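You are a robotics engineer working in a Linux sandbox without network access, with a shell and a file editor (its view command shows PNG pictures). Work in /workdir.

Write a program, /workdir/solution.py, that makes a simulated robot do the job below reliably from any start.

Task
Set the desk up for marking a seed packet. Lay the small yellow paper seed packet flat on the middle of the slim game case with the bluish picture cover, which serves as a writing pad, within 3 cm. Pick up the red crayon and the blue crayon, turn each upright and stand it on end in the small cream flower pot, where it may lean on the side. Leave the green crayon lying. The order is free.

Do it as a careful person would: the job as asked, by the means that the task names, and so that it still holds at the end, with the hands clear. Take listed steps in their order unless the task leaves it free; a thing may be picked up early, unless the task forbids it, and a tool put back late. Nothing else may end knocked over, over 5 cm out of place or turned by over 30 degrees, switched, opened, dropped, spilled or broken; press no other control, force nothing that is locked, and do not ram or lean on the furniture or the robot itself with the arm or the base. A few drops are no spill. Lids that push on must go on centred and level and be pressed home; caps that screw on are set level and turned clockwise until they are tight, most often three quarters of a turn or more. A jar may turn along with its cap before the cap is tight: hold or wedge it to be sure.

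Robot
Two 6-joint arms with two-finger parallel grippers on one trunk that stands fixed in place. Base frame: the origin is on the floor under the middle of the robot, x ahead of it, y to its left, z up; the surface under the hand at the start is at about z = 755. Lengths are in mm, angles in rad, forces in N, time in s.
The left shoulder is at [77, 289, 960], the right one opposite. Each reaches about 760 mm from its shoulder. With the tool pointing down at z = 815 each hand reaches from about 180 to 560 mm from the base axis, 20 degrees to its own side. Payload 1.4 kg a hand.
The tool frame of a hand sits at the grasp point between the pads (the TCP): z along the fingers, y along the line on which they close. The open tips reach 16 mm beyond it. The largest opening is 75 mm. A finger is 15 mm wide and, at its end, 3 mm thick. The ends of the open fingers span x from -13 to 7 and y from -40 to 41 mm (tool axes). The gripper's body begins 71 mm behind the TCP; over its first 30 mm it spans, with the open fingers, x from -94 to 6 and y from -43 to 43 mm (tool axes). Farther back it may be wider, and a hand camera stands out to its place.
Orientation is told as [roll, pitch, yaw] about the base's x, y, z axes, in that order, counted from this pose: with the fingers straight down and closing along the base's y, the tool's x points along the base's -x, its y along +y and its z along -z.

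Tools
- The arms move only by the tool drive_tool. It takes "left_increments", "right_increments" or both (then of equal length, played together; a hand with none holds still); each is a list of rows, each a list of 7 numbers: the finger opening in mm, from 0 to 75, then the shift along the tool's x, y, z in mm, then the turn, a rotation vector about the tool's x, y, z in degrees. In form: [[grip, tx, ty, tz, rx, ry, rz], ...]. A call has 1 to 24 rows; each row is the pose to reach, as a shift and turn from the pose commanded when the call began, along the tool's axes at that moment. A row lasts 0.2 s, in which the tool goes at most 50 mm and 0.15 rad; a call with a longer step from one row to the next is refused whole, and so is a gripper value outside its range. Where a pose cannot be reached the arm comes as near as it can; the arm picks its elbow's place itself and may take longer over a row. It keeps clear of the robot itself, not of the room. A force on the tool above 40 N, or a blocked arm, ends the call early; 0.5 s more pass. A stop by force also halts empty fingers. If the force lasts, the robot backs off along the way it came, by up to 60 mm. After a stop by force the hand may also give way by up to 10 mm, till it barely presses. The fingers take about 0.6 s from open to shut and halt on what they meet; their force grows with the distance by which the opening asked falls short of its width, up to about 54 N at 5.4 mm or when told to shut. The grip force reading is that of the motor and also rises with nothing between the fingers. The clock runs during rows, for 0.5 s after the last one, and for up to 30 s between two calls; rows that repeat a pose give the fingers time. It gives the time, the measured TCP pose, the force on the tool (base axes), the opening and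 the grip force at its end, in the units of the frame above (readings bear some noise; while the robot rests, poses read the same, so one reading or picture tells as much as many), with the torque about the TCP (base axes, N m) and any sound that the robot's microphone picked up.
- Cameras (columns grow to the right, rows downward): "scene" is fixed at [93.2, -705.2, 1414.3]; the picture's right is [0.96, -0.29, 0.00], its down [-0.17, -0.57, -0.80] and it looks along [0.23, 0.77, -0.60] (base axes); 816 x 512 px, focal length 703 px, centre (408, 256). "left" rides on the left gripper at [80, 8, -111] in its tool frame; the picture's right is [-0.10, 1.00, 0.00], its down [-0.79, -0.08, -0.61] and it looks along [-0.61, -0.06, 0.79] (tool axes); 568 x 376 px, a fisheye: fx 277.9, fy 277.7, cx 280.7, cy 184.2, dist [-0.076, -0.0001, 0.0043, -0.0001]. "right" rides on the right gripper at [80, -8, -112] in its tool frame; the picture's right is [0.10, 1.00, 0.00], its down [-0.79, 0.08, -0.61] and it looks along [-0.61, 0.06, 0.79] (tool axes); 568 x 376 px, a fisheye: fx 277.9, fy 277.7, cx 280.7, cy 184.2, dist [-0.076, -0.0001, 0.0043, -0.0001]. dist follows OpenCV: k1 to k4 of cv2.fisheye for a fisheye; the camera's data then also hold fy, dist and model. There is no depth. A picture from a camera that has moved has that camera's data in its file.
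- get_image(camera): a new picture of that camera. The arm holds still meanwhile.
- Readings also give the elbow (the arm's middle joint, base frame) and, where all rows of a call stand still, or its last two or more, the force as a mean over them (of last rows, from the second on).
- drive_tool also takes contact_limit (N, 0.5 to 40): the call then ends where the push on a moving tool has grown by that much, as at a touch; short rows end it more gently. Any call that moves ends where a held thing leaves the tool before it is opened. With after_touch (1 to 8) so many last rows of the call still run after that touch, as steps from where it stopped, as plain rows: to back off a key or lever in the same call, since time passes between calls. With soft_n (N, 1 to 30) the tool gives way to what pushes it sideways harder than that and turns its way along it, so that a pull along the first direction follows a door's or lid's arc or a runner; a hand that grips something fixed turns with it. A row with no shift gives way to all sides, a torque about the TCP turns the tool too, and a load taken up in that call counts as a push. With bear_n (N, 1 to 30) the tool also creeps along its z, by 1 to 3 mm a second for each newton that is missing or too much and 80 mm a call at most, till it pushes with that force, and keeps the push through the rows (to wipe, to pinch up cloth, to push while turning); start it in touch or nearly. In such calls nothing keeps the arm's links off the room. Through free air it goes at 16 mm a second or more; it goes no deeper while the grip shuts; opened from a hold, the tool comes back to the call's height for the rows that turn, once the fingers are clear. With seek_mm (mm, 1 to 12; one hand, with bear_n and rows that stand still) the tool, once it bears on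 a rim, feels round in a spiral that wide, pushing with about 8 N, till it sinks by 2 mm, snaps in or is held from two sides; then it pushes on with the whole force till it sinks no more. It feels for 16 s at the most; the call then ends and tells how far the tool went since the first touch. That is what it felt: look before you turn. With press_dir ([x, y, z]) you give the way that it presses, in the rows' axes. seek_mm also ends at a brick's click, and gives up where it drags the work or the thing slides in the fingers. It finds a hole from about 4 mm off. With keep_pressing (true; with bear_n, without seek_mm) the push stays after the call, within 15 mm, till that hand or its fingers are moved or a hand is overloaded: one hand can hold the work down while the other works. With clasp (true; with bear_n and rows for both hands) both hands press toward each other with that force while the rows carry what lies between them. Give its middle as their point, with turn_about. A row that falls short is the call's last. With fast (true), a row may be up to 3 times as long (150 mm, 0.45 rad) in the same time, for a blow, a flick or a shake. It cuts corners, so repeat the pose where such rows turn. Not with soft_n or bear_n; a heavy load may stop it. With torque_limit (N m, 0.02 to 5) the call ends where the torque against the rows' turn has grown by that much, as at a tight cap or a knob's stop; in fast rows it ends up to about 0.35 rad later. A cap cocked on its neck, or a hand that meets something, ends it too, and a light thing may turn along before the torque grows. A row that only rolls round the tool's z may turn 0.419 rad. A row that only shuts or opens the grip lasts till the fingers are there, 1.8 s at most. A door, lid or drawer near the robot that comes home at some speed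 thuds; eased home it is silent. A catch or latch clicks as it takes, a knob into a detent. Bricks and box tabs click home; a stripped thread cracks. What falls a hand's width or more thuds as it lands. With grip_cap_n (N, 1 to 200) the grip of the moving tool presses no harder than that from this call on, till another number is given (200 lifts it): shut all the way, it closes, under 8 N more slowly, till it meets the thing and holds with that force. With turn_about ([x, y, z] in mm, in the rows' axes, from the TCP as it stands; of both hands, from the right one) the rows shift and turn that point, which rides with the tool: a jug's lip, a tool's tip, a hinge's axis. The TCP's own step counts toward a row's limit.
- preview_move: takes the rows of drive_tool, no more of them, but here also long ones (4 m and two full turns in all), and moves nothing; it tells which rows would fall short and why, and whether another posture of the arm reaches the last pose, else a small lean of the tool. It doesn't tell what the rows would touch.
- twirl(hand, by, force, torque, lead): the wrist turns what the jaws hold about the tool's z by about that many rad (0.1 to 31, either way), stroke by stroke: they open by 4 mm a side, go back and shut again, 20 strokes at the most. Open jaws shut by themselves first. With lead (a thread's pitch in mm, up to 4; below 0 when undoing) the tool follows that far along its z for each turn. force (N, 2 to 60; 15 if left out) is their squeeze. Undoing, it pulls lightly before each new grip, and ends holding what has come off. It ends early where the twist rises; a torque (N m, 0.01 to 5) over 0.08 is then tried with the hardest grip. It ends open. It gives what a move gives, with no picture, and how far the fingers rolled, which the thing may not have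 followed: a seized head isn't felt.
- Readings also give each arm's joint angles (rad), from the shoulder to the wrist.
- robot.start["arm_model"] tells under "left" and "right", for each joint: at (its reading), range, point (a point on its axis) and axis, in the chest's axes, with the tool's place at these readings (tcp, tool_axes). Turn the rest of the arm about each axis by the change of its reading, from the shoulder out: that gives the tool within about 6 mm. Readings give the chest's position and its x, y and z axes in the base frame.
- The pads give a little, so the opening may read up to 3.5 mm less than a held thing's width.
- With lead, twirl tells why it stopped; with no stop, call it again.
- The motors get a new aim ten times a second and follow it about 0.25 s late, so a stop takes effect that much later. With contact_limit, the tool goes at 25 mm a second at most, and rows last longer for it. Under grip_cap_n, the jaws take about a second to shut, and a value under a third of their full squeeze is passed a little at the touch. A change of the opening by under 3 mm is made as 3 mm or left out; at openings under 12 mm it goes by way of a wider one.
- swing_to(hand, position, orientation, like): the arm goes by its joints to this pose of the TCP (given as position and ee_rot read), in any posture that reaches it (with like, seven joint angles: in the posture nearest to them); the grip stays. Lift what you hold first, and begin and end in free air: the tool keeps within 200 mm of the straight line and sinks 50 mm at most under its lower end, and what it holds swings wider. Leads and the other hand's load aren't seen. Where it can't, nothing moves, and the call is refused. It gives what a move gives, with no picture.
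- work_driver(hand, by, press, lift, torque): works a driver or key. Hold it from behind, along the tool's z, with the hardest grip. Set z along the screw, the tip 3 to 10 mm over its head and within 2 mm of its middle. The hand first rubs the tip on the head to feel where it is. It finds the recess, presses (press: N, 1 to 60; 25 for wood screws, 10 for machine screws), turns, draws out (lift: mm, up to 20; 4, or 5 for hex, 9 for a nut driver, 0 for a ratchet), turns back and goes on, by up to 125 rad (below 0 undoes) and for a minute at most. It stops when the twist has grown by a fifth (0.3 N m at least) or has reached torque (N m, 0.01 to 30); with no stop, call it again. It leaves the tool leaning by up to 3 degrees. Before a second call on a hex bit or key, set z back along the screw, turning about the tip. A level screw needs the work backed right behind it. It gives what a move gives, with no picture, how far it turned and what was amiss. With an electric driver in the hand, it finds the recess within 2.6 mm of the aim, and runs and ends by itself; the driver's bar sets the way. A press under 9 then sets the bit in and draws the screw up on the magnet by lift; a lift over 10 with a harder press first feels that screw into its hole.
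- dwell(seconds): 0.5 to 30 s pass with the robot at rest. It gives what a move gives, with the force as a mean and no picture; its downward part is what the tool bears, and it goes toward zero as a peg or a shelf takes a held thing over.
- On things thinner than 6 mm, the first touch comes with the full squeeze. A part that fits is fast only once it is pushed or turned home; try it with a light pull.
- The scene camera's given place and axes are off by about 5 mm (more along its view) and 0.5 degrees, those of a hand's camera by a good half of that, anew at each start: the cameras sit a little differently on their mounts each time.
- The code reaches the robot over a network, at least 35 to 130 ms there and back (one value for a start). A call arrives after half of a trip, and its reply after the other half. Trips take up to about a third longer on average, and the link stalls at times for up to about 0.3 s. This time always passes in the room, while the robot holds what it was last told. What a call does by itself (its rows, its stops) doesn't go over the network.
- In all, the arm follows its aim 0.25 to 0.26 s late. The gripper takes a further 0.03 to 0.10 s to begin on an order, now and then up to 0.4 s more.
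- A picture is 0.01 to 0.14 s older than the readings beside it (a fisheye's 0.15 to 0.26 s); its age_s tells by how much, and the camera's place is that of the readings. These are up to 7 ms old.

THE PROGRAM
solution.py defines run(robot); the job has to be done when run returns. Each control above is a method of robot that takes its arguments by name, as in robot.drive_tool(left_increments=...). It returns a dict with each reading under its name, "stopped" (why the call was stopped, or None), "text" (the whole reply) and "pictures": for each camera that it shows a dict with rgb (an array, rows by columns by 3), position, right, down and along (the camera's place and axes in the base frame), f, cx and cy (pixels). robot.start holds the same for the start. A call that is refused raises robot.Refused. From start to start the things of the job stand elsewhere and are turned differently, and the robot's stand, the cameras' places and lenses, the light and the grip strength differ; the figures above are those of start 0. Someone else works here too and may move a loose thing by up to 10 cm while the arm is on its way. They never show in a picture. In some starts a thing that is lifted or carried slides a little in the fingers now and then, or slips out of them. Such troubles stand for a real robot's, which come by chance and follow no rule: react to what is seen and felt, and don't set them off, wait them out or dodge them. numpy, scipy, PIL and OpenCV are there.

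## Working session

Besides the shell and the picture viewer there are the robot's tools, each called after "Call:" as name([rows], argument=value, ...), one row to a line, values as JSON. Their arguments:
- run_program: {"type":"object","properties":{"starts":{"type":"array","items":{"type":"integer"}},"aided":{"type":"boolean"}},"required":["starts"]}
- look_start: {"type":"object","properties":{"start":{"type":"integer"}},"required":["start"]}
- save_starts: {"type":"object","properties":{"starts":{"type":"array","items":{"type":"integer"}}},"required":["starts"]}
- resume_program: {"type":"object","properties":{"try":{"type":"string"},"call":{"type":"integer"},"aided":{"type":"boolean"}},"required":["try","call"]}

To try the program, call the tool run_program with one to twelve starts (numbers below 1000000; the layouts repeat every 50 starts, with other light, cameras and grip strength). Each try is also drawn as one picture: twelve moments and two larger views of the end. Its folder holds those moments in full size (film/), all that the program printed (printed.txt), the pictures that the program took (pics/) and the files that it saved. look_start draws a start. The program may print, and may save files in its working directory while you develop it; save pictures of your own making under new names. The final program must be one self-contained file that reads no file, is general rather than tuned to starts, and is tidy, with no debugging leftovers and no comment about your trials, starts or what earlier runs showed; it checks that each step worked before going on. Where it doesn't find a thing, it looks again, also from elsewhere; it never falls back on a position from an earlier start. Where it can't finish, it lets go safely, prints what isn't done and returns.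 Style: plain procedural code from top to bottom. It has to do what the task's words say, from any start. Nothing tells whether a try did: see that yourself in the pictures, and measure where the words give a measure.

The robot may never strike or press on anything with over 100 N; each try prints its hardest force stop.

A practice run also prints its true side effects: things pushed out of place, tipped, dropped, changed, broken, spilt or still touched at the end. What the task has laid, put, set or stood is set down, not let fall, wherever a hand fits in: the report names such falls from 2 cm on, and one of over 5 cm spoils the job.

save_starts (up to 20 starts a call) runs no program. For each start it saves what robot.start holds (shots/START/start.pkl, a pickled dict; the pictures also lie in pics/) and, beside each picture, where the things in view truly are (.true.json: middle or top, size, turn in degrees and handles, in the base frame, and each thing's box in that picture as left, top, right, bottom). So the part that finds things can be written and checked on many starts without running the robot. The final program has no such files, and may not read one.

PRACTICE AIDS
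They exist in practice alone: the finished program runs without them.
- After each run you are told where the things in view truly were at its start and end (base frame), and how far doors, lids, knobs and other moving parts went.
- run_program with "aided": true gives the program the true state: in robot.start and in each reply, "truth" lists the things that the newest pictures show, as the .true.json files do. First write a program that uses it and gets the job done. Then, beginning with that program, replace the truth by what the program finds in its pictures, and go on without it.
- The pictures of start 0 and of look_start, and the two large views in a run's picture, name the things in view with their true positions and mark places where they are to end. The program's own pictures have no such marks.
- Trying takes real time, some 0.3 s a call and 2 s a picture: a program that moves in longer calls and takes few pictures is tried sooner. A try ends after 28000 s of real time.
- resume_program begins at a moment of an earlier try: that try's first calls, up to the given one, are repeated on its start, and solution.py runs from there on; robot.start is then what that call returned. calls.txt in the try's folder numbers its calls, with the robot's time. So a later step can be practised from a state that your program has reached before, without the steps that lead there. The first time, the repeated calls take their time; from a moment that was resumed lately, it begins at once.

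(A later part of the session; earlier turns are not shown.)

```bash
cd /workdir; cat src/a_base.py src/b_see.py
```

```text
"""Stands the red and the blue crayon in the flower pot and lays the seed packet on the game case.

The arms' readings are off by centimetres and degrees, so every picture updates one estimate that
holds both the errors of the arms and cameras and the places of the things. Poses are 4 x 4 matrices
in the base frame; most functions also take stacks of them.
"""
import cv2
import numpy as np
from scipy import ndimage
from scipy.spatial.transform import Rotation

X, Y, Z = np.eye(3)
DOWN = np.diag([-1.0, 1.0, -1.0])
FLAT = np.zeros(3)
SIDES = {"left": 1, "right": -1}
JOINTS = [0, 1, 3, 4, 5, 6]
DESK = 755.0
POT_FLOOR = 4.0

# Length, width and height. A thing's frame is at its middle; a crayon's x points to its tip.
SIZES = {"red": (75, 9, 9), "blue": (75, 9, 9), "green": (75, 9, 9),
         "packet": (70, 45, 5), "case": (188, 134, 14), "pot": (83, 83, 64)}
CRAYONS = ("red", "blue", "green")
GOALS = {"red": "pot", "blue": "pot", "packet": "case"}

# The parts of the estimate and how far each may be off at first. An arm has joint offsets that last,
# joint offsets that fade as it moves, a shift of its base, and a turn and shift of its camera.
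ARM_DOUBT = [0.02, 0.02, 0.03, 0.05, 0.05, 0.05] + [0.004, 0.005, 0.007, 0.012, 0.012, 0.012] + [7] * 3 \
    + [0.006] * 3 + [2] * 3
DOUBTS = {"left": ARM_DOUBT, "right": ARM_DOUBT, "scene": [0.008] * 3 + [4, 4, 8],
          **{name: [100, 100, 0.001 if name == "pot" else 1] for name in SIZES}}
DOUBT = np.concatenate(list(DOUBTS.values()))
PART = dict(zip(DOUBTS, np.split(np.arange(len(DOUBT)), np.cumsum([len(d) for d in DOUBTS.values()]))))

# The map of what stands on the desk: its corner, cell size, cell counts and the heights told apart.
MAP_CORNER, MAP_CELL, MAP_SHAPE = np.array([120.0, -560.0]), 4.0, (190, 280)
MAP_LEVELS = (0, 5, 9, 14, 24, 36, 50, 64, 90)

PLATE_FRONT, PLATE_TOP = 162.0, 868.0
OPENING = {"red": 26, "blue": 26, "packet": 62}
SQUEEZE = {"red": 22, "blue": 22, "packet": 9}

# How high the hand waits over a grasp, how high it holds a thing over a surface, and over the pot's floor.
HOVER, LIFT, POT_HOVER = 45.0, 22.0, 90.0
MOST_TRIES = 12

# Tilts of the hand, in degrees, from which its camera looks at a place.
STEEP, SLANTED = (-20, -5), (10, 25, 40)


# ---------------------------------------------------------------- geometry

def unit(vectors):
    return vectors / (np.linalg.norm(vectors, axis=-1, keepdims=True) + 1e-12)


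def grid(*values):
    """All combinations of the values, one a row."""
    return np.stack(np.meshgrid(*values, indexing="ij"), -1).reshape(-1, len(values)).astype(float)


def turn(axis, angle):
    cross = np.cross(np.eye(3), unit(np.asarray(axis, float)))
    angle = np.asarray(angle)[..., None, None]
    return np.eye(3) + np.sin(angle) * cross + (1 - np.cos(angle)) * cross @ cross


def pose(rotation=np.eye(3), place=(0, 0, 0)):
    result = np.zeros(np.broadcast_shapes(np.shape(rotation)[:-2], np.shape(place)[:-1]) + (4, 4))
    result[..., :3, :3], result[..., :3, 3], result[..., 3, 3] = rotation, place, 1
    return result


def twist(values):
    """The pose given by a rotation vector and a shift."""
    return pose(Rotation.from_rotvec(values[..., :3]).as_matrix(), values[..., 3:])


def shifted(poses, shift):
    return pose(poses[..., :3, :3], poses[..., :3, 3] + shift)


def apply(poses, points):
    return points @ np.swapaxes(poses[..., :3, :3], -1, -2) + poses[..., None, :3, 3]


def step_between(first, second):
    """The shift and the rotation vector from one pose to another, in the axes of the first."""
    step = np.linalg.inv(first) @ second
    return step[..., :3, 3], Rotation.from_matrix(step[..., :3, :3]).as_rotvec()


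def near_to(first, second, distance, angle):
    shift, rotation = step_between(first, second)
    return np.linalg.norm(shift) < distance and np.linalg.norm(rotation) < angle


def tool_axes(heading, tilt, lean=0.0):
    """The hand's camera looks along the heading; a positive tilt points the fingers that way too."""
    return turn(Z, heading) @ turn(X, lean) @ turn(Y, -tilt) @ DOWN


def corners(name):
    """Points whose convex hull is the thing."""
    if name in CRAYONS:
        return np.vstack([turn(X, np.arange(12) * np.pi / 6) @ [x, radius, 0]
                          for x, radius in ((-37.5, 4.2), (34.5, 4.2), (49.5, 1.3))])
    if name == "pot":
        return np.vstack([turn(Z, np.arange(32) * np.pi / 16) @ [radius, 0, z]
                          for z, radius in ((-32, 30), (31.5, 41.9))])
    return grid([-0.5, 0.5], [-0.5, 0.5], [-0.5, 0.5]) * SIZES[name]


def finger_points(opening, sign):
    """Points on one finger, in the tool's axes."""
    sections = ((16, -5, 3), (0, -18, 6), (-20, -35, 12), (-40, -54, 18), (-56, -94, 24), (-71, -94, 26))
    return np.array([[x, sign * (opening / 2 + out), z] for z, back, thickness in sections
                     for x in np.linspace(back, 7, 4) for out in (0, thickness)])


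def hand_points(opening):
    """Points on the fingers, the gripper's body, the wrist, the camera and its strut."""
    return np.vstack([finger_points(opening, 1)[1::2], finger_points(opening, -1)[1::2],
                      grid([-94, -60, -27, 6], [-43, -14, 14, 43], [-71, -101]),
                      grid([-75, -13], [-31, 31], [-130, -160, -190]),
                      grid([76, 108], [-20, 20], [-107, -141]), grid([20, 50], [-12, 12], [-118])])


# ---------------------------------------------------------------- the arms

def arm_model(start, side):
    model = start["arm_model"][side]
    chest = pose(np.transpose(start["chest axes"]), start["chest position"])
    return {"at": np.array(model["at"])[JOINTS], "range": np.array(model["range"])[JOINTS],
            "points": apply(chest, np.array(model["point"])[JOINTS]),
            "axes": np.array(model["axis"])[JOINTS] @ chest[:3, :3].T,
            "tool": chest @ pose(np.transpose(model["tool_axes"]), model["tcp"])}


def link_poses(arm, joints):
    """How each link has moved from where the arm's model has it."""
    links = [np.eye(4)]
    for index, (point, axis) in enumerate(zip(arm["points"], arm["axes"])):
        rotation = turn(axis, joints[..., index] - arm["at"][index])
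        links.append(links[-1] @ pose(rotation, point - rotation @ point))
    return links[1:]


def forward(arm, joints):
    return link_poses(arm, joints)[-1] @ arm["tool"]


def inverse(arm, tools):
    """The joint angles for these tool poses, and how far the elbow is from being stretched."""
    links = link_poses(arm, np.array([0, 0, np.pi / 2, np.pi / 2, np.pi / 2, 0]))
    base, shoulder, elbow, wrist, knuckle, _ = [apply(l, p[None])[0] for l, p in zip(links, arm["points"])]
    axes = [link[:3, :3] @ axis for link, axis in zip(links, arm["axes"])]
    upper, fore = np.linalg.norm(elbow - shoulder), np.linalg.norm(wrist - elbow)
    drop = wrist[2] - knuckle[2]
    hub = apply(tools @ np.linalg.inv(links[-1] @ arm["tool"]), (wrist - drop * Z)[None])[..., 0, :] - base
    azimuth = np.arctan2(hub[..., 1], hub[..., 0])
    local = turn(Z, -azimuth) @ tools[..., :3, :3]
    pitch, swing = np.arctan2(local[..., 0, 2], -local[..., 2, 2]), np.arcsin(local[..., 1, 2].clip(-1, 1))
    out = np.hypot(hub[..., 0], hub[..., 1]) - (shoulder - base)[0] - drop * np.sin(pitch)
    up = hub[..., 2] - (shoulder - base)[2] + drop * np.cos(pitch)
    bend = np.arccos(((out ** 2 + up ** 2 - upper ** 2 - fore ** 2) / (2 * upper * fore)).clip(-1, 1))
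    second = np.arctan2(out, up) - np.arctan2(fore * np.sin(bend), upper + fore * np.cos(bend))
    third = bend + np.arctan2((wrist - elbow)[2], (wrist - elbow)[0])
    roll = turn(X, -swing) @ turn(Y, pitch) @ local @ DOWN
    return np.stack([azimuth * axes[0][2], second, third, np.pi - pitch - second - third,
                     np.pi / 2 + swing * axes[4][0],
                     np.arctan2(roll[..., 1, 0], roll[..., 0, 0]) * axes[5][2]], -1), bend


def true_tool(world, side, joints=None, state=None):
    """Where the tool truly is when the joints read so."""
    joints = world["joints"][side] if joints is None else joints
    errors = (world["state"] if state is None else state)[..., PART[side]]
    return shifted(forward(world["arms"][side], joints + errors[..., :6] + errors[..., 6:12]), errors[..., 12:15])


def reach(world, side, tools):
    """The joint readings that truly bring the tool there, and the room left to their limits in rad."""
    arm, errors = world["arms"][side], world["state"][PART[side]]
    joints, bend = inverse(arm, shifted(tools, -errors[12:15]))
    joints = joints - errors[:6] - errors[6:12]
    low, high = arm["range"].T
    room = np.minimum(np.minimum(joints - low, high - joints).min(-1), (bend - 0.3) / 2)
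    return joints.clip(low + 0.02, high - 0.02), room


# ---------------------------------------------------------------- the estimate

def given_camera(picture):
    return pose(np.transpose([picture["right"], picture["down"], picture["along"]]), picture["position"])


def note_readings(world, reply):
    for side in SIDES:
        world["joints"][side] = np.array(reply[side + "_joint angles"])[JOINTS]
        world["opening"][side] = reply[side + "_opening"]


def new_world(start):
    """All that is known about the robot and the desk."""
    world = {"arms": {side: arm_model(start, side) for side in SIDES}, "joints": {}, "opening": {},
             "grip": dict.fromkeys(SIDES, 75.0),
             "state": np.zeros(len(DOUBT)), "spread": np.diag(DOUBT ** 2),
             "found": set(), "lost": set(SIZES),
             "tip_votes": dict.fromkeys(CRAYONS, 0.0), "slopes": dict.fromkeys(SIZES, FLAT),
             "held": None, "in_hand": None, "taken_at": None,
             "potted": {}, "laid": False, "tries": dict.fromkeys(GOALS, 0), "failed": [], "tones": {},
             "heights": np.full(MAP_SHAPE, float(MAP_LEVELS[-1]))}
    note_readings(world, start)
    world["last_look"] = dict(world["joints"])
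    world["mounts"] = {camera: given_camera(picture) for camera, picture in start["pictures"].items()}
    for side in SIDES:
        tool = pose(Rotation.from_euler("xyz", start[side + "_ee_rot"]).as_matrix() @ DOWN, start[side + "_position"])
        world["mounts"][side] = np.linalg.inv(tool) @ world["mounts"][side]
    return world


def camera_pose(world, camera, state=None):
    state = world["state"] if state is None else state
    mount = world["mounts"][camera] @ twist(state[..., PART[camera][-6:]])
    return mount if camera == "scene" else true_tool(world, camera, state=state) @ mount


def outside(world, name, places):
    """How far each place lies outside a thing's outline on the desk; below zero if it is inside."""
    x, y, yaw = world["state"][PART[name]]
    local = np.abs((places[..., :2] - [x, y]) @ turn(Z, yaw)[:2, :2])
    if name == "pot":
        local = np.linalg.norm(local, axis=-1, keepdims=True)
    return (local - np.divide(SIZES[name][:2], 2)).max(-1)


def floor_under(world, name, place):
    """The height of what a thing lies on at this place: the case or the desk."""
    if name in ("case", "pot") or "case" not in world["found"]:
        return DESK
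    return DESK + SIZES["case"][2] * (outside(world, "case", place) < SIZES[name][1] / 4)


def lying(name, places, floor=DESK, slope=FLAT):
    """The poses of a thing at these (x, y, yaw): flat on a floor, or propped up from the desk by a rotation vector."""
    axes = Rotation.from_rotvec(slope).as_matrix() @ turn(Z, places[..., 2])
    height = (DESK if slope.any() else floor) + np.abs(axes[..., 2:, :]) @ SIZES[name] / 2
    return pose(axes, places * [1, 1, 0] + height * Z)


def thing_pose(world, name):
    place = world["state"][PART[name]]
    return lying(name, place, floor_under(world, name, place), world["slopes"][name])


def is_propped(world, name):
    return world["slopes"][name].any()


def place_of(thing):
    return np.array([*thing[:2, 3], np.arctan2(thing[1, 0], thing[0, 0])])


def forget(state, spread, name, place, share=1.0):
    """Starts a thing's part of the estimate anew at about this (x, y, yaw), with a share of the first doubt."""
    part = PART[name]
    state[part], spread[part], spread[:, part] = place, 0, 0
    spread[part, part] = (share * DOUBT[part]) ** 2


def fade_errors(world, side):
    """The farther an arm has moved since its last picture, the less of its passing errors remains."""
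    for name in SIZES:
        world["spread"][PART[name], PART[name]] += [0.2, 0.2, 1e-5]
    part = PART[side][6:12]
    kept = np.exp(-0.1 - np.linalg.norm(world["joints"][side] - world["last_look"][side]))
    world["last_look"][side] = world["joints"][side]
    world["state"][part] *= kept
    world["spread"][part] *= kept
    world["spread"][:, part] *= kept
    world["spread"][part, part] += (1 - kept ** 2) * DOUBT[part] ** 2


def edge_misfits(world, camera, sightings, states):
    """For each state, how far the sighted things' outlines lie from the edges seen, in units of noise."""
    to_camera = np.linalg.inv(camera_pose(world, camera, states))
    misfits = []
    for name, seen in sightings.items():
        things = lying(name, states[:, PART[name]], floor_under(world, name, seen["place"]), seen["slope"])
        off = (unit(apply(to_camera @ things, seen["points"])) * seen["normals"]).sum(-1)
        misfits.append(off - 0.7 * off.mean(-1, keepdims=True))
    return np.hstack(misfits)


def fuse(world, camera, sightings, moved):
    """An iterated Kalman update in which the moved things start anew: its cost, state and spread."""
    before, spread = world["state"].copy(), world["spread"].copy()
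    if not sightings:
        return 0.0, before, spread
    for name in moved & set(sightings):
        forget(before, spread, name, sightings[name]["place"])
    prior, state, steps = np.linalg.inv(spread), before, DOUBT * 1e-4
    for _ in range(5):
        misfits = edge_misfits(world, camera, sightings, state + np.vstack([0 * steps, np.diag(steps)]))
        slopes = (misfits[1:] - misfits[0]) / steps[:, None]
        spread = np.linalg.inv(prior + slopes @ slopes.T)
        cost = misfits[0] @ misfits[0] + (state - before) @ prior @ (state - before)
        state = state - spread @ (prior @ (state - before) + slopes @ misfits[0])
    return cost - sum(seen["noise"] for seen in sightings.values()), state, spread


def update_estimate(world, camera, sightings):
    """Takes the sightings in. One that doesn't fit is a moved thing or is dropped. Returns the names used."""
    used = {name: seen for name, seen in sightings.items() if seen["sure"] or name not in world["lost"]}
    new = set(used) & world["lost"]
    cost, state, spread = fuse(world, camera, used, new)
    while cost > 30:
        options = [(used, new | {name}) if used[name]["sure"] and name not in new
                   else ({other: used[other] for other in used if other != name}, new) for name in used]
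        results = [fuse(world, camera, *option) for option in options]
< truncated lines 323-389 >
...era's own gripper or lie outside the lens's circle."""
    mask = np.full(picture["rgb"].shape[:2], camera != "scene", np.uint8)
    if camera != "scene":
        cv2.circle(mask, (round(picture["cx"]), round(picture["cy"])), round(picture["f"]), 0, -1)
        opening = world["opening"][camera]
        body = grid([-94, 6], [-60, -30, 0, 30, 60], [-60, -101])
        for part in (finger_points(opening, 1), finger_points(opening, -1), body):
            pixels = to_pixels(picture, apply(np.linalg.inv(world["mounts"][camera]), part))
            cv2.fillConvexPoly(mask, cv2.convexHull(pixels.astype(np.int32)), 1)
    return grown(mask, 3)


def make_view(world, camera, picture):
    """Sorts the pixels by their colour relative to the desk's wood, which cancels light and colour cast."""
    rgb = cv2.GaussianBlur(picture["rgb"].astype(np.float32), (0, 0), 0.8) + 4
    view = {"picture": picture, "pose": camera_pose(world, camera), "hidden": hidden_by_hand(world, camera, picture)}
    redness, yellowness = np.log(rgb[..., 0] / rgb[..., 1]), np.log(rgb[..., 1] / rgb[..., 2])
    light = np.log(rgb.sum(-1))
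    brown = (np.abs(redness - 0.3) < 0.17) & (np.abs(yellowness - 0.45) < 0.22) & (rgb[..., 0] > 80)
    spots = grid(np.arange(0, brown.shape[1], 4), np.arange(0, brown.shape[0], 4))
    spots = spots[sample(brown, spots) & (np.abs(on_plane(view, spots, DESK)[:, :2] - [470, 0]) < [260, 450]).all(1)]
    if len(spots) > 300:
        world["tones"][camera] = [np.median(sample(channel, spots)) for channel in (redness, yellowness, light)]
    tones = world["tones"].get(camera, (0.28, 0.42, 5.8))
    a, b, light = redness - tones[0], yellowness - tones[1], light - tones[2]
    view["tint"] = (rgb[..., 0] * np.exp(-tones[0]) - rgb[..., 1], rgb[..., 2] * np.exp(tones[1]) - rgb[..., 1])
    view["colour"] = np.moveaxis(rgb, -1, 0)
    wood = (np.hypot(a, 0.8 * b) < 0.14) & (light > -0.95)
    yellow = (b - 1.5 * a > 0.22) & (a > -0.3) & (a < 0.03) & (light + b > 0) & (light > -1.3)
    cream = (np.abs(b - 1.25 * a) < 0.1) & (a + b > -0.62) & (a < 0) & (light > -0.7)
    masks = {"wood": wood,
             "red": (a > 0.25) & (b < 0.15),
             "blue": (b < -0.6) & (a + 0.8 * b < -0.9),
             "bluish": (b < -0.45) & (b < 1.1 * a),
             "green": (a < -0.3) & (b > -0.18),
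             "packet": opened(yellow & ~wood, 1),
             "case": opened((a + 0.5 * b < -0.58) & (b < -0.35) & (light > -0.6) & (light < 0.4), 2),
             "pot": opened(cream & ~wood, 1),
             "ground": (a + b < -0.55) & (light > 0.35)}
    sheen = (np.abs(b - 2 * a) < 0.1) & (np.abs(a + 0.08) < 0.08) & (light > -0.3)
    masks["ground"] |= sheen & ~grown(silhouette(view, "pot", thing_pose(world, "pot")), 8)
    if "case" not in world["lost"]:
        masks["ground"] |= silhouette(view, "case", thing_pose(world, "case"))
    view["masks"] = {name: mask & ~view["hidden"] for name, mask in masks.items()}
    return view


def edge_points(view, mask, ground, channels):
    """The mask's border against the ground, refined to the colour step: rays and outward normals."""
    contours = cv2.findContours(mask.astype(np.uint8), cv2.RETR_EXTERNAL, cv2.CHAIN_APPROX_NONE)[0]
    pixels = np.vstack([c[:, 0] for c in contours]).astype(float)
    along = np.vstack([np.roll(c[:, 0], -3, 0) - np.roll(c[:, 0], 3, 0) for c in contours])
    outward = unit(along[:, ::-1] * [-1.0, 1.0])
    steps = np.arange(-3.5, 3.6, 0.5)
    across = pixels[:, None] + outward[:, None] * steps[:, None]
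    tint = np.stack([sample(channel, across, 1) for channel in channels], -1)
    contrast = unit(tint[:, 3:7].mean(1) - tint[:, -1])
    fall = (-np.diff(tint, axis=1) * contrast[:, None]).sum(-1).clip(0) ** 2 + 1e-9
    pixels += outward * (fall @ (steps[:-1] + 0.25) / fall.sum(1))[:, None]
    good = sample(ground, pixels + 3.5 * outward) & ~sample(view["hidden"], pixels - outward)
    rays = to_rays(view["picture"], pixels[good])
    return rays, unit(to_rays(view["picture"], pixels[good] + outward[good]) - rays)


def match_outline(points, rays, outward):
    """Pairs each edge ray with the like-facing side of the points' outline, all in the camera's axes.

    Returns the points and normals on the outline, the rays' angles off it, and its length as an angle.
    """
    middle = unit(points.mean(0))
    right = unit(np.cross(Y, middle))
    flat = points @ np.transpose([right, np.cross(middle, right)]) / np.maximum(points @ middle, 1)[:, None]
    first = points[cv2.convexHull((1000 * flat).astype(np.float32), returnPoints=False).ravel()]
    second = np.roll(first, -1, 0)
    normals = unit(np.cross(second, first))
    beyond = rays @ normals.T
    facing = np.where(outward @ normals.T > 0.7, beyond, -1)
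    side, off = facing.argmax(1), facing.max(1)
    off = np.where(beyond.max(1) > np.abs(off), beyond.max(1), off)
    share = (np.cross(rays, first[side]) * normals[side]).sum(1) \
        / ((np.cross(rays, first[side] - second[side]) * normals[side]).sum(1) + 1e-9)
    nearest = first[side] + share.clip(0, 1)[:, None] * (second - first)[side]
    return nearest, normals[side], off, np.linalg.norm(unit(first) - unit(second), axis=1).sum()


def fit_outline(view, name, edges, guess, slack):
    """Turns and shifts the guessed pose, within the slack, until the thing's outline lies on the edges."""
    rays, outward = edges
    focal, shape = view["picture"]["f"], corners(name)
    start = np.linalg.inv(view["pose"]) @ guess
    change = np.zeros(6)
    for scale in (16, 10, 6, 4, 2.5, 1.5, 1.2, 1.2):
        thing = start @ twist(change)
        points, normals, off, length = match_outline(apply(thing, shape), rays, outward)
        own_points = apply(np.linalg.inv(thing), points)
        own_normals = normals @ thing[:3, :3] * focal / np.linalg.norm(points, axis=1, keepdims=True)
        slopes = np.hstack([np.cross(own_points, own_normals), own_normals])
        weights = 0.3 / (1 + (off * focal / scale) ** 2) ** 2 / scale
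        change += np.linalg.solve(slopes.T * weights @ slopes + np.diag(slack ** -2.0),
                                  slopes.T @ (weights * off * focal) - change / slack ** 2)
    good = np.abs(off * focal) < 1.8
    count = max(good.sum(), 1)
    weight = focal / (1.6 if name == "case" else 0.8) * np.sqrt(min(1, 16 / count))
    result = view["pose"] @ thing
    return {"pose": result, "place": place_of(result), "slope": FLAT,
            "cover": good.sum() / (length * focal * 0.9), "share": good.mean(),
            "strain": np.linalg.norm(change / slack), "error": np.minimum((off * focal) ** 2, 4).sum(),
            "points": own_points[good], "noise": ((off[good] * weight) ** 2).sum(),
            "normals": unit(normals - rays * (normals * rays).sum(1, keepdims=True))[good] * weight}


def blobs(mask, smallest):
    count, labels, stats, _ = cv2.connectedComponentsWithStats(mask.astype(np.uint8))
    largest = sorted(range(1, count), key=lambda index: -stats[index, cv2.CC_STAT_AREA])[:8]
    return [labels == index for index in largest if stats[index, cv2.CC_STAT_AREA] >= smallest]


def blob_pixels(blob):
    return np.argwhere(blob)[:, ::-1].astype(float)


def blob_edges(view, name, blob):
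    """The edges of a patch of colour. The case is taken with its sides and all of its cover."""
    masks = view["masks"]
    if name == "case":
        near = cv2.distanceTransform((~blob).astype(np.uint8), cv2.DIST_L2, 3) < 1.2 * np.sqrt(blob.sum())
        whole = opened(~masks["wood"] & ~view["hidden"], 2) & near | blob
        return edge_points(view, whole, masks["wood"], view["colour"])
    if name == "blue":
        blob = blob | grown(blob, 3) & masks["bluish"]
    ground = masks["wood"] if name == "pot" else masks["wood"] | masks["ground"]
    return edge_points(view, blob, ground, view["tint"])


def candidates(world, view, name):
    """Patches of a thing's colour, each with a guess of its (x, y, yaw): where it was, and wherever the size fits."""
    length, _, height = SIZES[name]
    known = world["state"][PART[name]]
    mask = view["masks"][name] if name in CRAYONS else closed(view["masks"][name], 3)
    smallest = 12 if name in CRAYONS else 80
    found = []
    if name in world["found"]:
        patch = mask & grown(silhouette(view, name, thing_pose(world, name)), 14)
        found += [(patch, known)] * int(patch.sum() >= smallest)
    for blob in blobs(mask, smallest):
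        spots = on_plane(view, blob_pixels(blob), DESK + height / 2)[:, :2]
        (x, y), extent, angle = cv2.minAreaRect(spots.astype(np.float32))
        if 120 < x < 850 and abs(y) < 560 and 0.3 * length < max(extent) < 1.6 * length + 2 * height:
            yaw = np.radians(angle) + np.pi / 2 * (extent[1] > extent[0])
            for yaw in {"pot": [0], "case": [yaw, yaw + np.pi / 2]}.get(name, [yaw]):
                found.append((blob, np.array([x, y, yaw + np.pi * np.round((known[2] - yaw) / np.pi)])))
    return found


def fit_propped(view, name, edges, flat, slack):
    """The fit of a thing that leans on another, if that explains the edges much better than the flat fit."""
    fit = fit_outline(view, name, edges, flat["pose"], slack * [8, 8, 1, 1, 1, 1])
    normal = fit["pose"][:3, 2]
    fit["slope"] = unit(np.cross(Z, normal)) * np.arccos(min(normal[2], 1))
    gain = flat["strain"] ** 2 + (flat["error"] - fit["error"]) / 4
    return fit if gain > 6 and fit["cover"] > 0.45 and 0.14 < np.linalg.norm(fit["slope"]) < 0.7 else flat


def sight(world, view, name):
    """The best fit of a lying thing to a patch of its colour, or None. Only a sure fit may lie far from the last."""
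    slack = np.array([0.05, 0.05, 0.001 if name == "pot" else 0.4, 30, 30, 14])
    best, best_score = None, 0
    for patch, guess in candidates(world, view, name):
        edges = blob_edges(view, name, patch)
        if len(edges[0]) < 20:
            continue
        guessed = lying(name, guess, floor_under(world, name, guess))
        fit = fit_outline(view, name, edges, guessed, slack)
        if name in CRAYONS:
            reversed_fit = fit_outline(view, name, edges, guessed @ pose(turn(Z, np.pi)), slack)
            fit["tip_vote"] = reversed_fit["error"] - fit["error"]
        if name == "packet" and any(-12 < outside(world, other, guess) < 50 for other in world["found"] - {name}):
            fit = fit_propped(view, name, edges, fit, slack)
        fit["sure"] = fit["cover"] > {"case": 0.5, "pot": 0.6}.get(name, 0.75) and fit["strain"] < 2.2
        stayed = name in world["found"] and near_to(fit["pose"], thing_pose(world, name), 50, 0.3)
        score = fit["cover"] - 0.05 * fit["strain"] + 0.15 * stayed
        if (fit["sure"] or stayed) and fit["cover"] > 0.3 and fit["strain"] < 4 and score > best_score \
                and (fit["share"] > 0.6 or name == "case"):
            best, best_score = fit, score
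    return best


def look_into_pot(view, pot, name):
    """Toward which side a crayon leans that shows through the pot's mouth, else None.

    Its pixels are taken out of the view's mask, since they aren't those of a lying crayon.
    """
    toward = None
    for blob in blobs(view["masks"][name], 12):
        spots = on_plane(view, blob_pixels(blob), pot[2, 3] + SIZES["pot"][2] / 2)[:, :2] - pot[:2, 3]
        radii = np.linalg.norm(spots, axis=1)
        if (radii < 34).sum() >= 12:
            view["masks"][name] &= ~blob
            x, y = spots[radii >= np.percentile(radii, 80)].mean(0)
            toward = np.arctan2(y, x) if toward is None else toward
    return toward


def map_places():
    return grid(*[np.arange(count) for count in MAP_SHAPE]) * MAP_CELL + MAP_CORNER


def footprint(world, name, margin):
    """The map's cells under a thing."""
    return outside(world, name, map_places()).reshape(MAP_SHAPE) < margin


def carve(world, view):
    """Lowers the map wherever the camera sees bare wood through a point."""
    bare = ~grown(~view["masks"]["wood"], 2)
    places, heights = map_places(), world["heights"].reshape(-1)
    to_camera = np.linalg.inv(camera_pose(world, view["camera"]))
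    for level in MAP_LEVELS[:-1]:
        cells = np.flatnonzero(heights > level)
        points = np.c_[places[cells], np.full(len(cells), DESK + level)]
        heights[cells[sample(bare, to_pixels(view["picture"], apply(to_camera, points)))]] = level


def study(world, camera, picture):
    """Takes in one picture. Returns its view, with the names of the things that it showed."""
    if camera != "scene":
        fade_errors(world, camera)
    view = make_view(world, camera, picture)
    sightings = {"pot": sight(world, view, "pot")}
    pot = sightings["pot"]["pose"] if sightings["pot"] else thing_pose(world, "pot")
    leaning = {name: look_into_pot(view, pot, name) for name in ("red", "blue") if name != world["held"]}
    for name in SIZES:
        if name not in ("pot", world["held"], *world["potted"]):
            sightings[name] = sight(world, view, name)
    view["seen"] = update_estimate(world, camera, {name: seen for name, seen in sightings.items() if seen})
    view["in_pot"] = {name for name in leaning if leaning[name] is not None and "pot" in view["seen"]}
    for name in view["in_pot"] & world["lost"]:
        if name not in world["potted"] or unit(view["pose"][:3, 3] - pot[:3, 3])[2] > 0.9:
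            world["potted"][name] = leaning[name]
    view["camera"], view["pose"] = camera, camera_pose(world, camera)
    if len(view["seen"]) > 1:
        carve(world, view)
    for name in view["seen"]:
        world["heights"][footprint(world, name, 14)] = 0
    return view


def measure_in_hand(world, view):
    """Finds how the held thing sits in the fingers now; it may have slid or swung."""
    name, tool = world["held"], true_tool(world, view["camera"])
    slack = np.array([0.03, 0.12, 0.03, 10, 2, 3.5])
    pads = world["in_hand"][:3, :3].T @ (12 * Z - world["in_hand"][:3, 3])
    guesses = [tool @ world["in_hand"] @ pose(turn(Y, swing), pads - turn(Y, swing) @ pads)
               for swing in (0, -0.6, 0.6)]
    patch = view["masks"][name] & grown(np.any([silhouette(view, name, guess) for guess in guesses], 0), 25)
    if patch.sum() < 100:
        return
    edges = edge_points(view, closed(patch, 2), ~view["hidden"] & ~patch, view["tint"])
    if len(edges[0]) < 30:
        return
    fits = [fit_outline(view, name, edges, guess, slack) for guess in guesses]
    fit = max(fits, key=lambda fit: fit["share"] - 0.03 * fit["strain"] ** 2 + 0.15 * (fit is fits[0]))
    if fit["cover"] > 0.25 and fit["share"] > 0.6 and fit["strain"] < 3.5:
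        world["in_hand"] = np.linalg.inv(tool) @ fit["pose"]


def is_gone(world, view, name):
    """Tells whether the view shows bare desk where a thing should be."""
    expected = ~grown(~silhouette(view, name, thing_pose(world, name)), 4) & ~view["hidden"]
    return name not in view["seen"] and view["masks"]["wood"][expected].sum() > 30 + 0.06 * expected.sum()
```

```bash
cd /workdir; cat src/c_plan.py src/d_move.py
```

```text
# ---------------------------------------------------------------- planning

def distance_field(world, without=()):
    """The distance to the nearest thing on the desk, by height over the desk and map cell."""
    heights = world["heights"].copy()
    for name in world["found"] - {world["held"], *without, *world["potted"]}:
        top = floor_under(world, name, world["state"][PART[name]]) - DESK + SIZES[name][2]
        heights[footprint(world, name, 1.5)] = top + 22 * bool(name == "pot" and world["potted"])
    levels = np.arange(0, 140, MAP_CELL)[:, None, None]
    field = np.full((len(levels), *MAP_SHAPE), 100, np.float32)
    for top in np.unique(heights[heights > 0]):
        beside = MAP_CELL * cv2.distanceTransform((heights < top).astype(np.uint8), cv2.DIST_L2, 5)
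        field = np.minimum(field, np.hypot(beside, np.maximum(levels - top, 0).astype(np.float32)))
    return field


def field_around(world, name):
    """The distance field without a thing and without the case if the thing lies or leans on it."""
    on_case = floor_under(world, name, world["state"][PART[name]]) > DESK or is_propped(world, name)
    return distance_field(world, (name, "case") if on_case else (name,))


def gap_to_things(field, points):
    cells = np.round((points - [*MAP_CORNER, DESK]) / MAP_CELL).astype(int)
    cells = cells.clip(0, np.subtract([*MAP_SHAPE, len(field)], 1))
    return field[cells[..., 2], cells[..., 0], cells[..., 1]]


def gap_to_robot(points):
    """The distance to the plate that the arms stand on and to the arms' own columns."""
    front, above = points[..., 0] - PLATE_FRONT, points[..., 2] - PLATE_TOP
    plate = np.where((front > 0) & (above > 0), np.hypot(front, above), np.maximum(front, above))
    return np.minimum(plate, np.hypot(points[..., 0] - 70, np.abs(points[..., 1]) - 300) - 70)


def shortfall(value, ample):
    return np.maximum(1 - value / ample, 0) ** 2


def pose_costs(world, side, tools, opening, field, height):
    """How awkward each tool pose is, with the way up from it by this height; infinite where it can't be taken."""
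    flat = tools.reshape(-1, 4, 4)
    joints, room = reach(world, side, flat)
    able = room > 0.05
    room[able] = np.minimum(room[able], reach(world, side, shifted(flat[able], height * Z))[1] + 0.03)
    able = (room > 0.05) & (flat[:, 1, 3] * SIDES[side] > -280)
    hand = hand_points(opening)
    points = apply(flat[able], hand)
    as_read = apply(forward(world["arms"][side], joints[able]), hand)
    gap = np.minimum(np.minimum(gap_to_robot(points) + 8, gap_to_robot(as_read) - 4).min(1),
                     points[:, hand[:, 2] < -50, 2].min(1) - DESK)
    costs = np.full(len(flat), np.inf)
    costs[able] = np.where(gap > 0, 2 * shortfall(room[able], 0.3) + 3 * shortfall(gap, 22)
                           + 6 * shortfall(gap_to_things(field, points).min(1), 14), np.inf)
    for failed_side, failed in world["failed"]:
        alike = (np.abs(flat - failed)[:, :3] < [0.1, 0.1, 0.1, 25]).all((1, 2))
        costs += 1.5 * alike * (failed_side == side)
    return costs.reshape(tools.shape[:-2])


def grasp_options(name):
    """Tool poses in a lying thing's frame, fingertips down on what it lies on, and their drawbacks.

    A crayon is best taken near its tip with the fingers tilted toward its foot, so that the wrist
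    can stand it up. The packet is best taken across its middle.
    """
    if name == "packet":
        options = grid([0, 180], np.arange(-25, 46, 5), [0], [0, -14, 14])
        costs = (options[:, 1] / 45) ** 2 + np.abs(options[:, 3]) / 14
    else:
        options = grid([0, 180], [-28, -24, -20, -15, -10, 0, 15, 30], [0, -5, 5, -10, 10, -15, 15, -20, 20],
                       [22, 0, -22])
        costs = (options[:, 2] / 11) ** 2
    heading, tilt, lean = np.radians(options[:, :3].T)
    axes = tool_axes(heading, tilt, lean)
    pad = np.outer(1 + 6 * (tilt / 0.4).clip(-1, 1), X) + 16 * Z
    tools = pose(axes, np.outer(options[:, 3], X) - (axes @ pad[..., None])[..., 0])
    lowest = apply(tools, hand_points(OPENING[name]))[..., 2].min(1)
    return shifted(tools, np.outer(-SIZES[name][2] / 2 - lowest, Z)), costs


def goal_options(world, name):
    """The poses in which a thing may be let go at its goal, and their drawbacks."""
    if name == "packet":
        yaw, pitch = np.radians(grid(np.arange(0, 360, 15), [0, -8, 8, -16, 16]).T)
        height = (SIZES["case"][2] + SIZES[name][2]) / 2 + SIZES[name][0] / 2 * np.abs(np.sin(pitch))
        middle = thing_pose(world, "case")[:3, 3] + np.outer(height, Z)
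        return pose(turn(Z, yaw) @ turn(Y, pitch), middle), 7 * np.abs(pitch)
    toward, lean, roll = np.radians(grid(np.arange(0, 360, 15), [18, 24, 30], [0, -18, 18]).T)
    axes = turn(Z, toward) @ turn(Y, lean - np.pi / 2) @ turn(X, roll)
    foot = thing_pose(world, "pot")[:3, 3] + (POT_FLOOR - SIZES["pot"][2] / 2) * Z \
        + (turn(Z, toward) @ X) * (24.5 - 59.5 * np.sin(lean))[:, None] + np.outer(4.5 * np.sin(lean), Z)
    costs = 3 * (lean - lean.min()) + np.abs(roll)
    for taken in world["potted"].values():
        costs += 4 * shortfall(np.arccos(np.cos(toward - taken)), 1.3)
    return pose(axes, foot + axes[..., 0] * SIZES[name][0] / 2), costs


def goal_costs(world, side, name, grasps):
    """For each grasp and goal pose, the cost of putting the thing there, and the tool's pose."""
    goals, drawbacks = goal_options(world, name)
    tools, field = goals @ grasps[:, None], distance_field(world, (GOALS[name], name))
    if name == "packet":
        return pose_costs(world, side, tools, OPENING[name], field, HOVER) + drawbacks, tools
    costs = np.full(tools.shape[:2], np.inf)
    by_the_tip = (grasps[:, 0, 0] < 0) & (grasps[:, 0, 2] < -0.05) & (apply(grasps, 16 * Z[None])[:, 0, 0] > 8)
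    costs[by_the_tip] = pose_costs(world, side, tools[by_the_tip], OPENING[name], field, POT_HOVER)
    return costs + drawbacks + 3 * shortfall(-tools[..., 2, 2] - 0.35, 0.35), tools


def onward_costs(world, name, things, field):
    """For each arm, lying pose and grasp, the cost of taking the thing from there straight to its goal."""
    grasps, drawbacks = grasp_options(name)
    costs = np.full((len(SIDES), len(things), len(grasps)), np.inf)
    for index, side in enumerate(SIDES):
        ending = drawbacks + goal_costs(world, side, name, grasps)[0].min(1)
        useful = np.flatnonzero(np.isfinite(ending) & ((len(things) == 1) | (drawbacks < 1)))
        tools = things[:, None] @ grasps[useful]
        costs[index][:, useful] = ending[useful] + pose_costs(world, side, tools, OPENING[name], field, HOVER)
    return costs


def handy_spots(world, name):
    """Free places among the things from which this one could be taken to its goal, and at what cost."""
    places = grid(np.arange(280, 500, 35), np.arange(-210, 250, 35))
    desk = np.vstack([apply(thing_pose(world, other), corners(other)) for other in world["found"]])[:, :2]
    hull = cv2.convexHull(desk.astype(np.float32))
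    inside = np.array([cv2.pointPolygonTest(hull, tuple(place), True) > -15 for place in places])
    field = distance_field(world, (name,))
    free = gap_to_things(field, np.c_[places, np.full(len(places), DESK)]) > 58
    choice = grid(np.flatnonzero(inside & free), np.radians(np.arange(0, 360, 30)))
    spots = lying(name, np.c_[places[choice[:, 0].astype(int)], choice[:, 1]])
    costs = onward_costs(world, name, spots, field).min((0, 2))
    costs = np.minimum(costs, 12) + np.linalg.norm(spots[:, :2, 3] - world["state"][PART[name]][:2], axis=1) / 400
    return spots, costs


def spot_costs(world, side, name, grasps, spots):
    """For each grasp and spot, the cost of laying the thing down there, and the tool's pose."""
    tools = spots[0] @ grasps[:, None]
    return pose_costs(world, side, tools, OPENING[name], distance_field(world, (name,)), HOVER) + spots[1], tools


def plan_pick(world, name):
    """The cost, the arm, the grasp and whether it leads straight to the goal rather than to a handier spot."""
    thing, field = thing_pose(world, name), field_around(world, name)
    grasps, drawbacks = grasp_options(name)
    direct = onward_costs(world, name, thing[None], field)[:, 0]
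    detour = np.full(direct.shape, np.inf)
    if direct.min() > 2:
        spots = handy_spots(world, name)
        for index, side in enumerate(SIDES):
            picks = drawbacks + pose_costs(world, side, thing @ grasps, OPENING[name], field, HOVER)
            best = np.argsort(picks)[:24]
            layings = spot_costs(world, side, name, grasps[best], spots)[0]
            detour[index, best] = 2 + picks[best] + layings.min(1, initial=np.inf)
    costs = np.minimum(direct, detour)
    side, grasp = np.unravel_index(costs.argmin(), costs.shape)
    return costs[side, grasp], list(SIDES)[side], grasps[grasp], direct[side, grasp] <= detour[side, grasp]


def packet_gap(field, packets):
    """How near the packet comes to other things in any of these poses."""
    points = grid(np.linspace(-0.5, 0.5, 8), np.linspace(-0.5, 0.5, 5), [0]) * SIZES["packet"]
    return gap_to_things(field, apply(packets, points)).min()


def is_cramped(world, cost):
    """Tells whether the robot's plate or a thing close by is what makes the flat packet this costly to grasp."""
    packet = thing_pose(world, "packet")
    by_plate = cost > 5 and gap_to_robot(packet[:3, 3]) < 90
    by_thing = cost > 3 and packet_gap(field_around(world, "packet"), packet) < 14
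    return (by_plate or by_thing) and not is_propped(world, "packet")


def plan_slide(world):
    """How to slide the packet into the open: the cost, the arm, the tool in the packet's frame and the shift."""
    packet, field = thing_pose(world, "packet"), field_around(world, "packet")
    heading, tilt = np.radians(grid(np.arange(0, 360, 15), [0, -15, 15, -30, 30]).T)
    axes = tool_axes(heading, tilt)
    presses = pose(axes, SIZES["packet"][2] / 2 * Z - 16 * axes[..., 2])
    options = []
    for bearing, length in grid(np.arange(16) * np.pi / 8, [45, 70]):
        shift = turn(Z, bearing) @ X * length
        gap = packet_gap(field, shifted(packet, np.outer([0.5, 1], shift)))
        crowding = 6 * shortfall(gap, 25) + 8 * shortfall(gap_to_robot(packet[:3, 3] + shift), 140)
        ends = np.stack([packet @ presses, shifted(packet @ presses, shift)])
        for side in SIDES:
            costs = crowding + np.abs(tilt) + pose_costs(world, side, ends, 0, field, HOVER).sum(0)
            options.append((costs.min(), side, presses[costs.argmin()], shift))
    return min(options, key=lambda option: option[0])


def plan_view(world, side, point, near, tilts):
    """The joints, close to the given ones, at which the hand's camera has the point in clear view; or None."""
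    heading, tilt, distance = grid(np.radians(np.arange(-160, 161, 20)), np.radians(tilts), [270, 330]).T
    axes = tool_axes(heading, tilt)
    in_view = world["mounts"][side][:3, 3] + np.outer(distance, turn(Y, -0.3) @ Z)
    tools = pose(axes, point - (axes @ in_view[..., None])[..., 0])
    joints = reach(world, side, tools)[0]
    costs = pose_costs(world, side, tools, world["grip"][side], distance_field(world), 10) \
        + np.linalg.norm(joints - near, axis=1) + distance / 300 + 8 * shortfall(tools[:, 2, 3] - DESK, 140)
    return joints[costs.argmin()] if np.isfinite(costs.min()) else None


def plan_way(world, side, end, wide):
    """Joint angles to pass on the way to these: as small an arch as keeps the hand and its load clear.

    The arch goes up and away from the arm's column. The packet is carried just high enough to pass
    over the case, and rather around taller things than over them.
    """
    start, low = world["joints"][side], world["held"] == "packet"
    ends = true_tool(world, side, np.array([start, end]))
    points = hand_points(world["opening"][side] if world["held"] else max(world["grip"][side], world["opening"][side]))
    if world["held"]:
        points = np.vstack([points, apply(world["in_hand"], corners(world["held"]))])
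    outward = (ends[:, :3, 3] - world["arms"][side]["points"][0]) * [1, 1, 0]
    across = unit(np.cross(Z, ends[1, :3, 3] - ends[0, :3, 3]))
    heights = [780, 802, 815, 830, 850, 875, 900, 930, 975, 1020][7 if wide else 1 if low else 0:]
    bows = [0, -50, 50, -100, 100, -150, 150] if low else [0]
    field, ways = distance_field(world, ("case",) if low else ()), []
    for height, radius, bow in grid(heights, [300] if wide else [0, 300], bows):
        shifts = np.outer(np.maximum(height - ends[:, 2, 3], 0), Z) \
            + unit(outward) * np.maximum(radius - np.linalg.norm(outward, axis=1, keepdims=True), 0)
        first, last = np.where(shifts.any(1)[:, None], reach(world, side, shifted(ends, shifts))[0], [start, end])
        middle = (first + last) / 2
        if low:
            middle = true_tool(world, side, middle)
            middle[2, 3] = np.maximum(height, ends[:, 2, 3]).mean()
            middle = reach(world, side, shifted(middle, bow * across))[0]
        way = np.vstack([start, first, middle, last, end])
        swept = apply(true_tool(world, side, np.concatenate(np.linspace(way[:-1], way[1:], 16, axis=1))), points)
        lowest = swept[..., 2].min(1) - DESK
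        gaps = np.minimum(np.minimum(gap_to_robot(swept), gap_to_things(field, swept)).min(1), lowest)
        falls = np.maximum(lowest - max(lowest[0], lowest[-1], 40), 0) * bool(world["held"])
        steps = np.linalg.norm(np.diff(swept, axis=0), axis=2).max(1)
        ways.append((steps @ (1 + 60 * shortfall(gaps, 32) + falls / 6)[1:], way[1:]))
    return min(ways, key=lambda way: way[0])[1]

# ---------------------------------------------------------------- moving and looking

def send_rows(robot, world, side, steps, **limits):
    """Sends an arm its shifts and turns. Returns why it stopped or was refused, or None."""
    rows = np.c_[np.full(len(steps), world["grip"][side]), steps].tolist()
    try:
        reply = robot.drive_tool(**{side + "_increments": rows}, **limits)
    except robot.Refused as refusal:
        return str(refusal)
    note_readings(world, reply)
    return reply["stopped"]


def drive(robot, world, side, way, pace=36.0, rest=0, **limits):
    """Moves an arm through these joint angles, by at most pace mm a row. Returns why it stopped, or None.

    The rows count from where the arm is read to be, so a further call takes up what this one leaves.
    """
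    arm = world["arms"][side]
    way = np.vstack([world["joints"][side], way])
    tools = forward(arm, np.concatenate(np.linspace(way[:-1], way[1:], 80, axis=1)))
    shifts, turns = step_between(tools[:-1], tools[1:])
    durations = np.maximum(np.linalg.norm(shifts, axis=1) / pace, np.linalg.norm(turns, axis=1) / 0.11)
    progress = np.r_[0, np.cumsum(durations)]
    marks = np.linspace(0, progress[-1], int(progress[-1]) + 2)[1:]
    here, tools = tools[0], tools[np.r_[np.searchsorted(progress, marks), [-1] * rest].astype(int)]
    for first in range(0, len(tools), 24):
        shifts, turns = step_between(here, tools[first:first + 24])
        stopped = send_rows(robot, world, side, np.c_[shifts, np.degrees(turns)], **limits)
        if stopped:
            return stopped
        here = tools[first + len(shifts) - 1]
    return None


def move(robot, world, side, tool, pace=12.0, rest=0, **limits):
    """A short, straight move to a true pose of the tool."""
    return drive(robot, world, side, reach(world, side, tool)[0], pace, rest, **limits)


def travel(robot, world, side, joints):
    """A long move over the things on the desk. Tells whether the arm got there."""
    for wide in (False, False, True):
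        stopped = drive(robot, world, side, plan_way(world, side, joints, wide), rest=1)
        if not stopped and near_to(true_tool(world, side), true_tool(world, side, joints), 22, 0.12):
            return True
        if stopped and world["held"] and not holding(world, side):
            break
    return False


def set_grip(robot, world, side, opening, squeeze=200):
    world["grip"][side] = opening
    send_rows(robot, world, side, np.zeros((2, 6)), grip_cap_n=squeeze)


def holding(world, side):
    width = SIZES[world["held"]][1]
    return width - 5.5 < world["opening"][side] < width + 4


def park(robot, world, side):
    """Puts an arm out of the other's way, high over its own side of the desk."""
    sign = SIDES[side]
    joints = reach(world, side, pose(tool_axes(-0.7 * sign, 0.1), [235, 440 * sign, 1000]))[0]
    if np.abs(joints - world["joints"][side]).max() > 0.15:
        travel(robot, world, side, joints)


def make_room(robot, world, side):
    park(robot, world, "left" if side == "right" else "right")


def nearer_arm(point):
    return "left" if point[1] > 0 else "right"


def look(robot, world, camera):
    return study(world, camera, robot.get_image(camera=camera)["pictures"][camera])


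def look_at(robot, world, side, point, near=None, tilts=STEEP + SLANTED):
    """Takes a picture of a point from a clear view, or from where the arm is if it has none."""
    joints = plan_view(world, side, point, world["joints"][side] if near is None else near, tilts)
    if joints is not None:
        make_room(robot, world, side)
        travel(robot, world, side, joints)
    return look(robot, world, side)


def missing(world, name):
    return name in world["lost"] and name not in world["potted"]


def find(robot, world, name, arm=None):
    """Looks for a thing, first where it was and then all over the desk. Tells whether it was seen lying."""
    world["lost"].add(name)
    points = [[x, y, DESK] for y in (0, -220, 200) for x in (420, 260, 600)]
    if name in world["found"]:
        points = [thing_pose(world, name)[:3, 3]] * 2 + points
    look(robot, world, "scene")
    for count, point in enumerate(points):
        if missing(world, name):
            side = arm or (nearer_arm(point) if abs(point[1]) > 150 else list(SIDES)[count % 2])
            look_at(robot, world, side, point, tilts=SLANTED if count % 2 else STEEP)
    if missing(world, name):
        for side in SIDES:
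            park(robot, world, side)
        look(robot, world, "scene")
    return name not in world["lost"]


def approach(robot, world, side, tool, heights, name=None):
    """Comes down over a pose in steps, each of which takes up the error that the last one left.

    After the first step it looks whether the named thing is still under the hand. Returns the pose
    as corrected by that look, or None if the thing is gone or the arm was stopped.
    """
    for count, height in enumerate(heights):
        if move(robot, world, side, shifted(tool, height * Z)):
            return None
        if name and count == 0:
            before, view = thing_pose(world, name), look(robot, world, side)
            if is_gone(world, view, name):
                world["lost"].add(name)
            if name in world["lost"] or not near_to(before, thing_pose(world, name), 14, 0.15):
                return None
            tool = shifted(tool, (thing_pose(world, name) - before)[:3, 3])
    return tool


def bearing_down(world, side, force):
    """The arguments for a call in which the tool bears straight down with this force."""
    return {"bear_n": force, "press_dir": (forward(world["arms"][side], world["joints"][side])[:3, :3].T @ -Z).tolist()}


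def touch_down(robot, world, side, tool, rows):
    """Lets the tool sink until it bears lightly on something. Returns how far above the pose that is."""
    send_rows(robot, world, side, np.zeros((rows, 6)), **bearing_down(world, side, 1.5))
    return true_tool(world, side)[2, 3] - tool[2, 3]


def rise(robot, world, side, height):
    """Goes straight up to this height. The joints' friction may swallow much of a first, short lift."""
    goal = true_tool(world, side)
    goal[2, 3] = height
    for _ in range(2):
        if true_tool(world, side)[2, 3] < height - 12:
            move(robot, world, side, goal, pace=14.0, rest=1)
```

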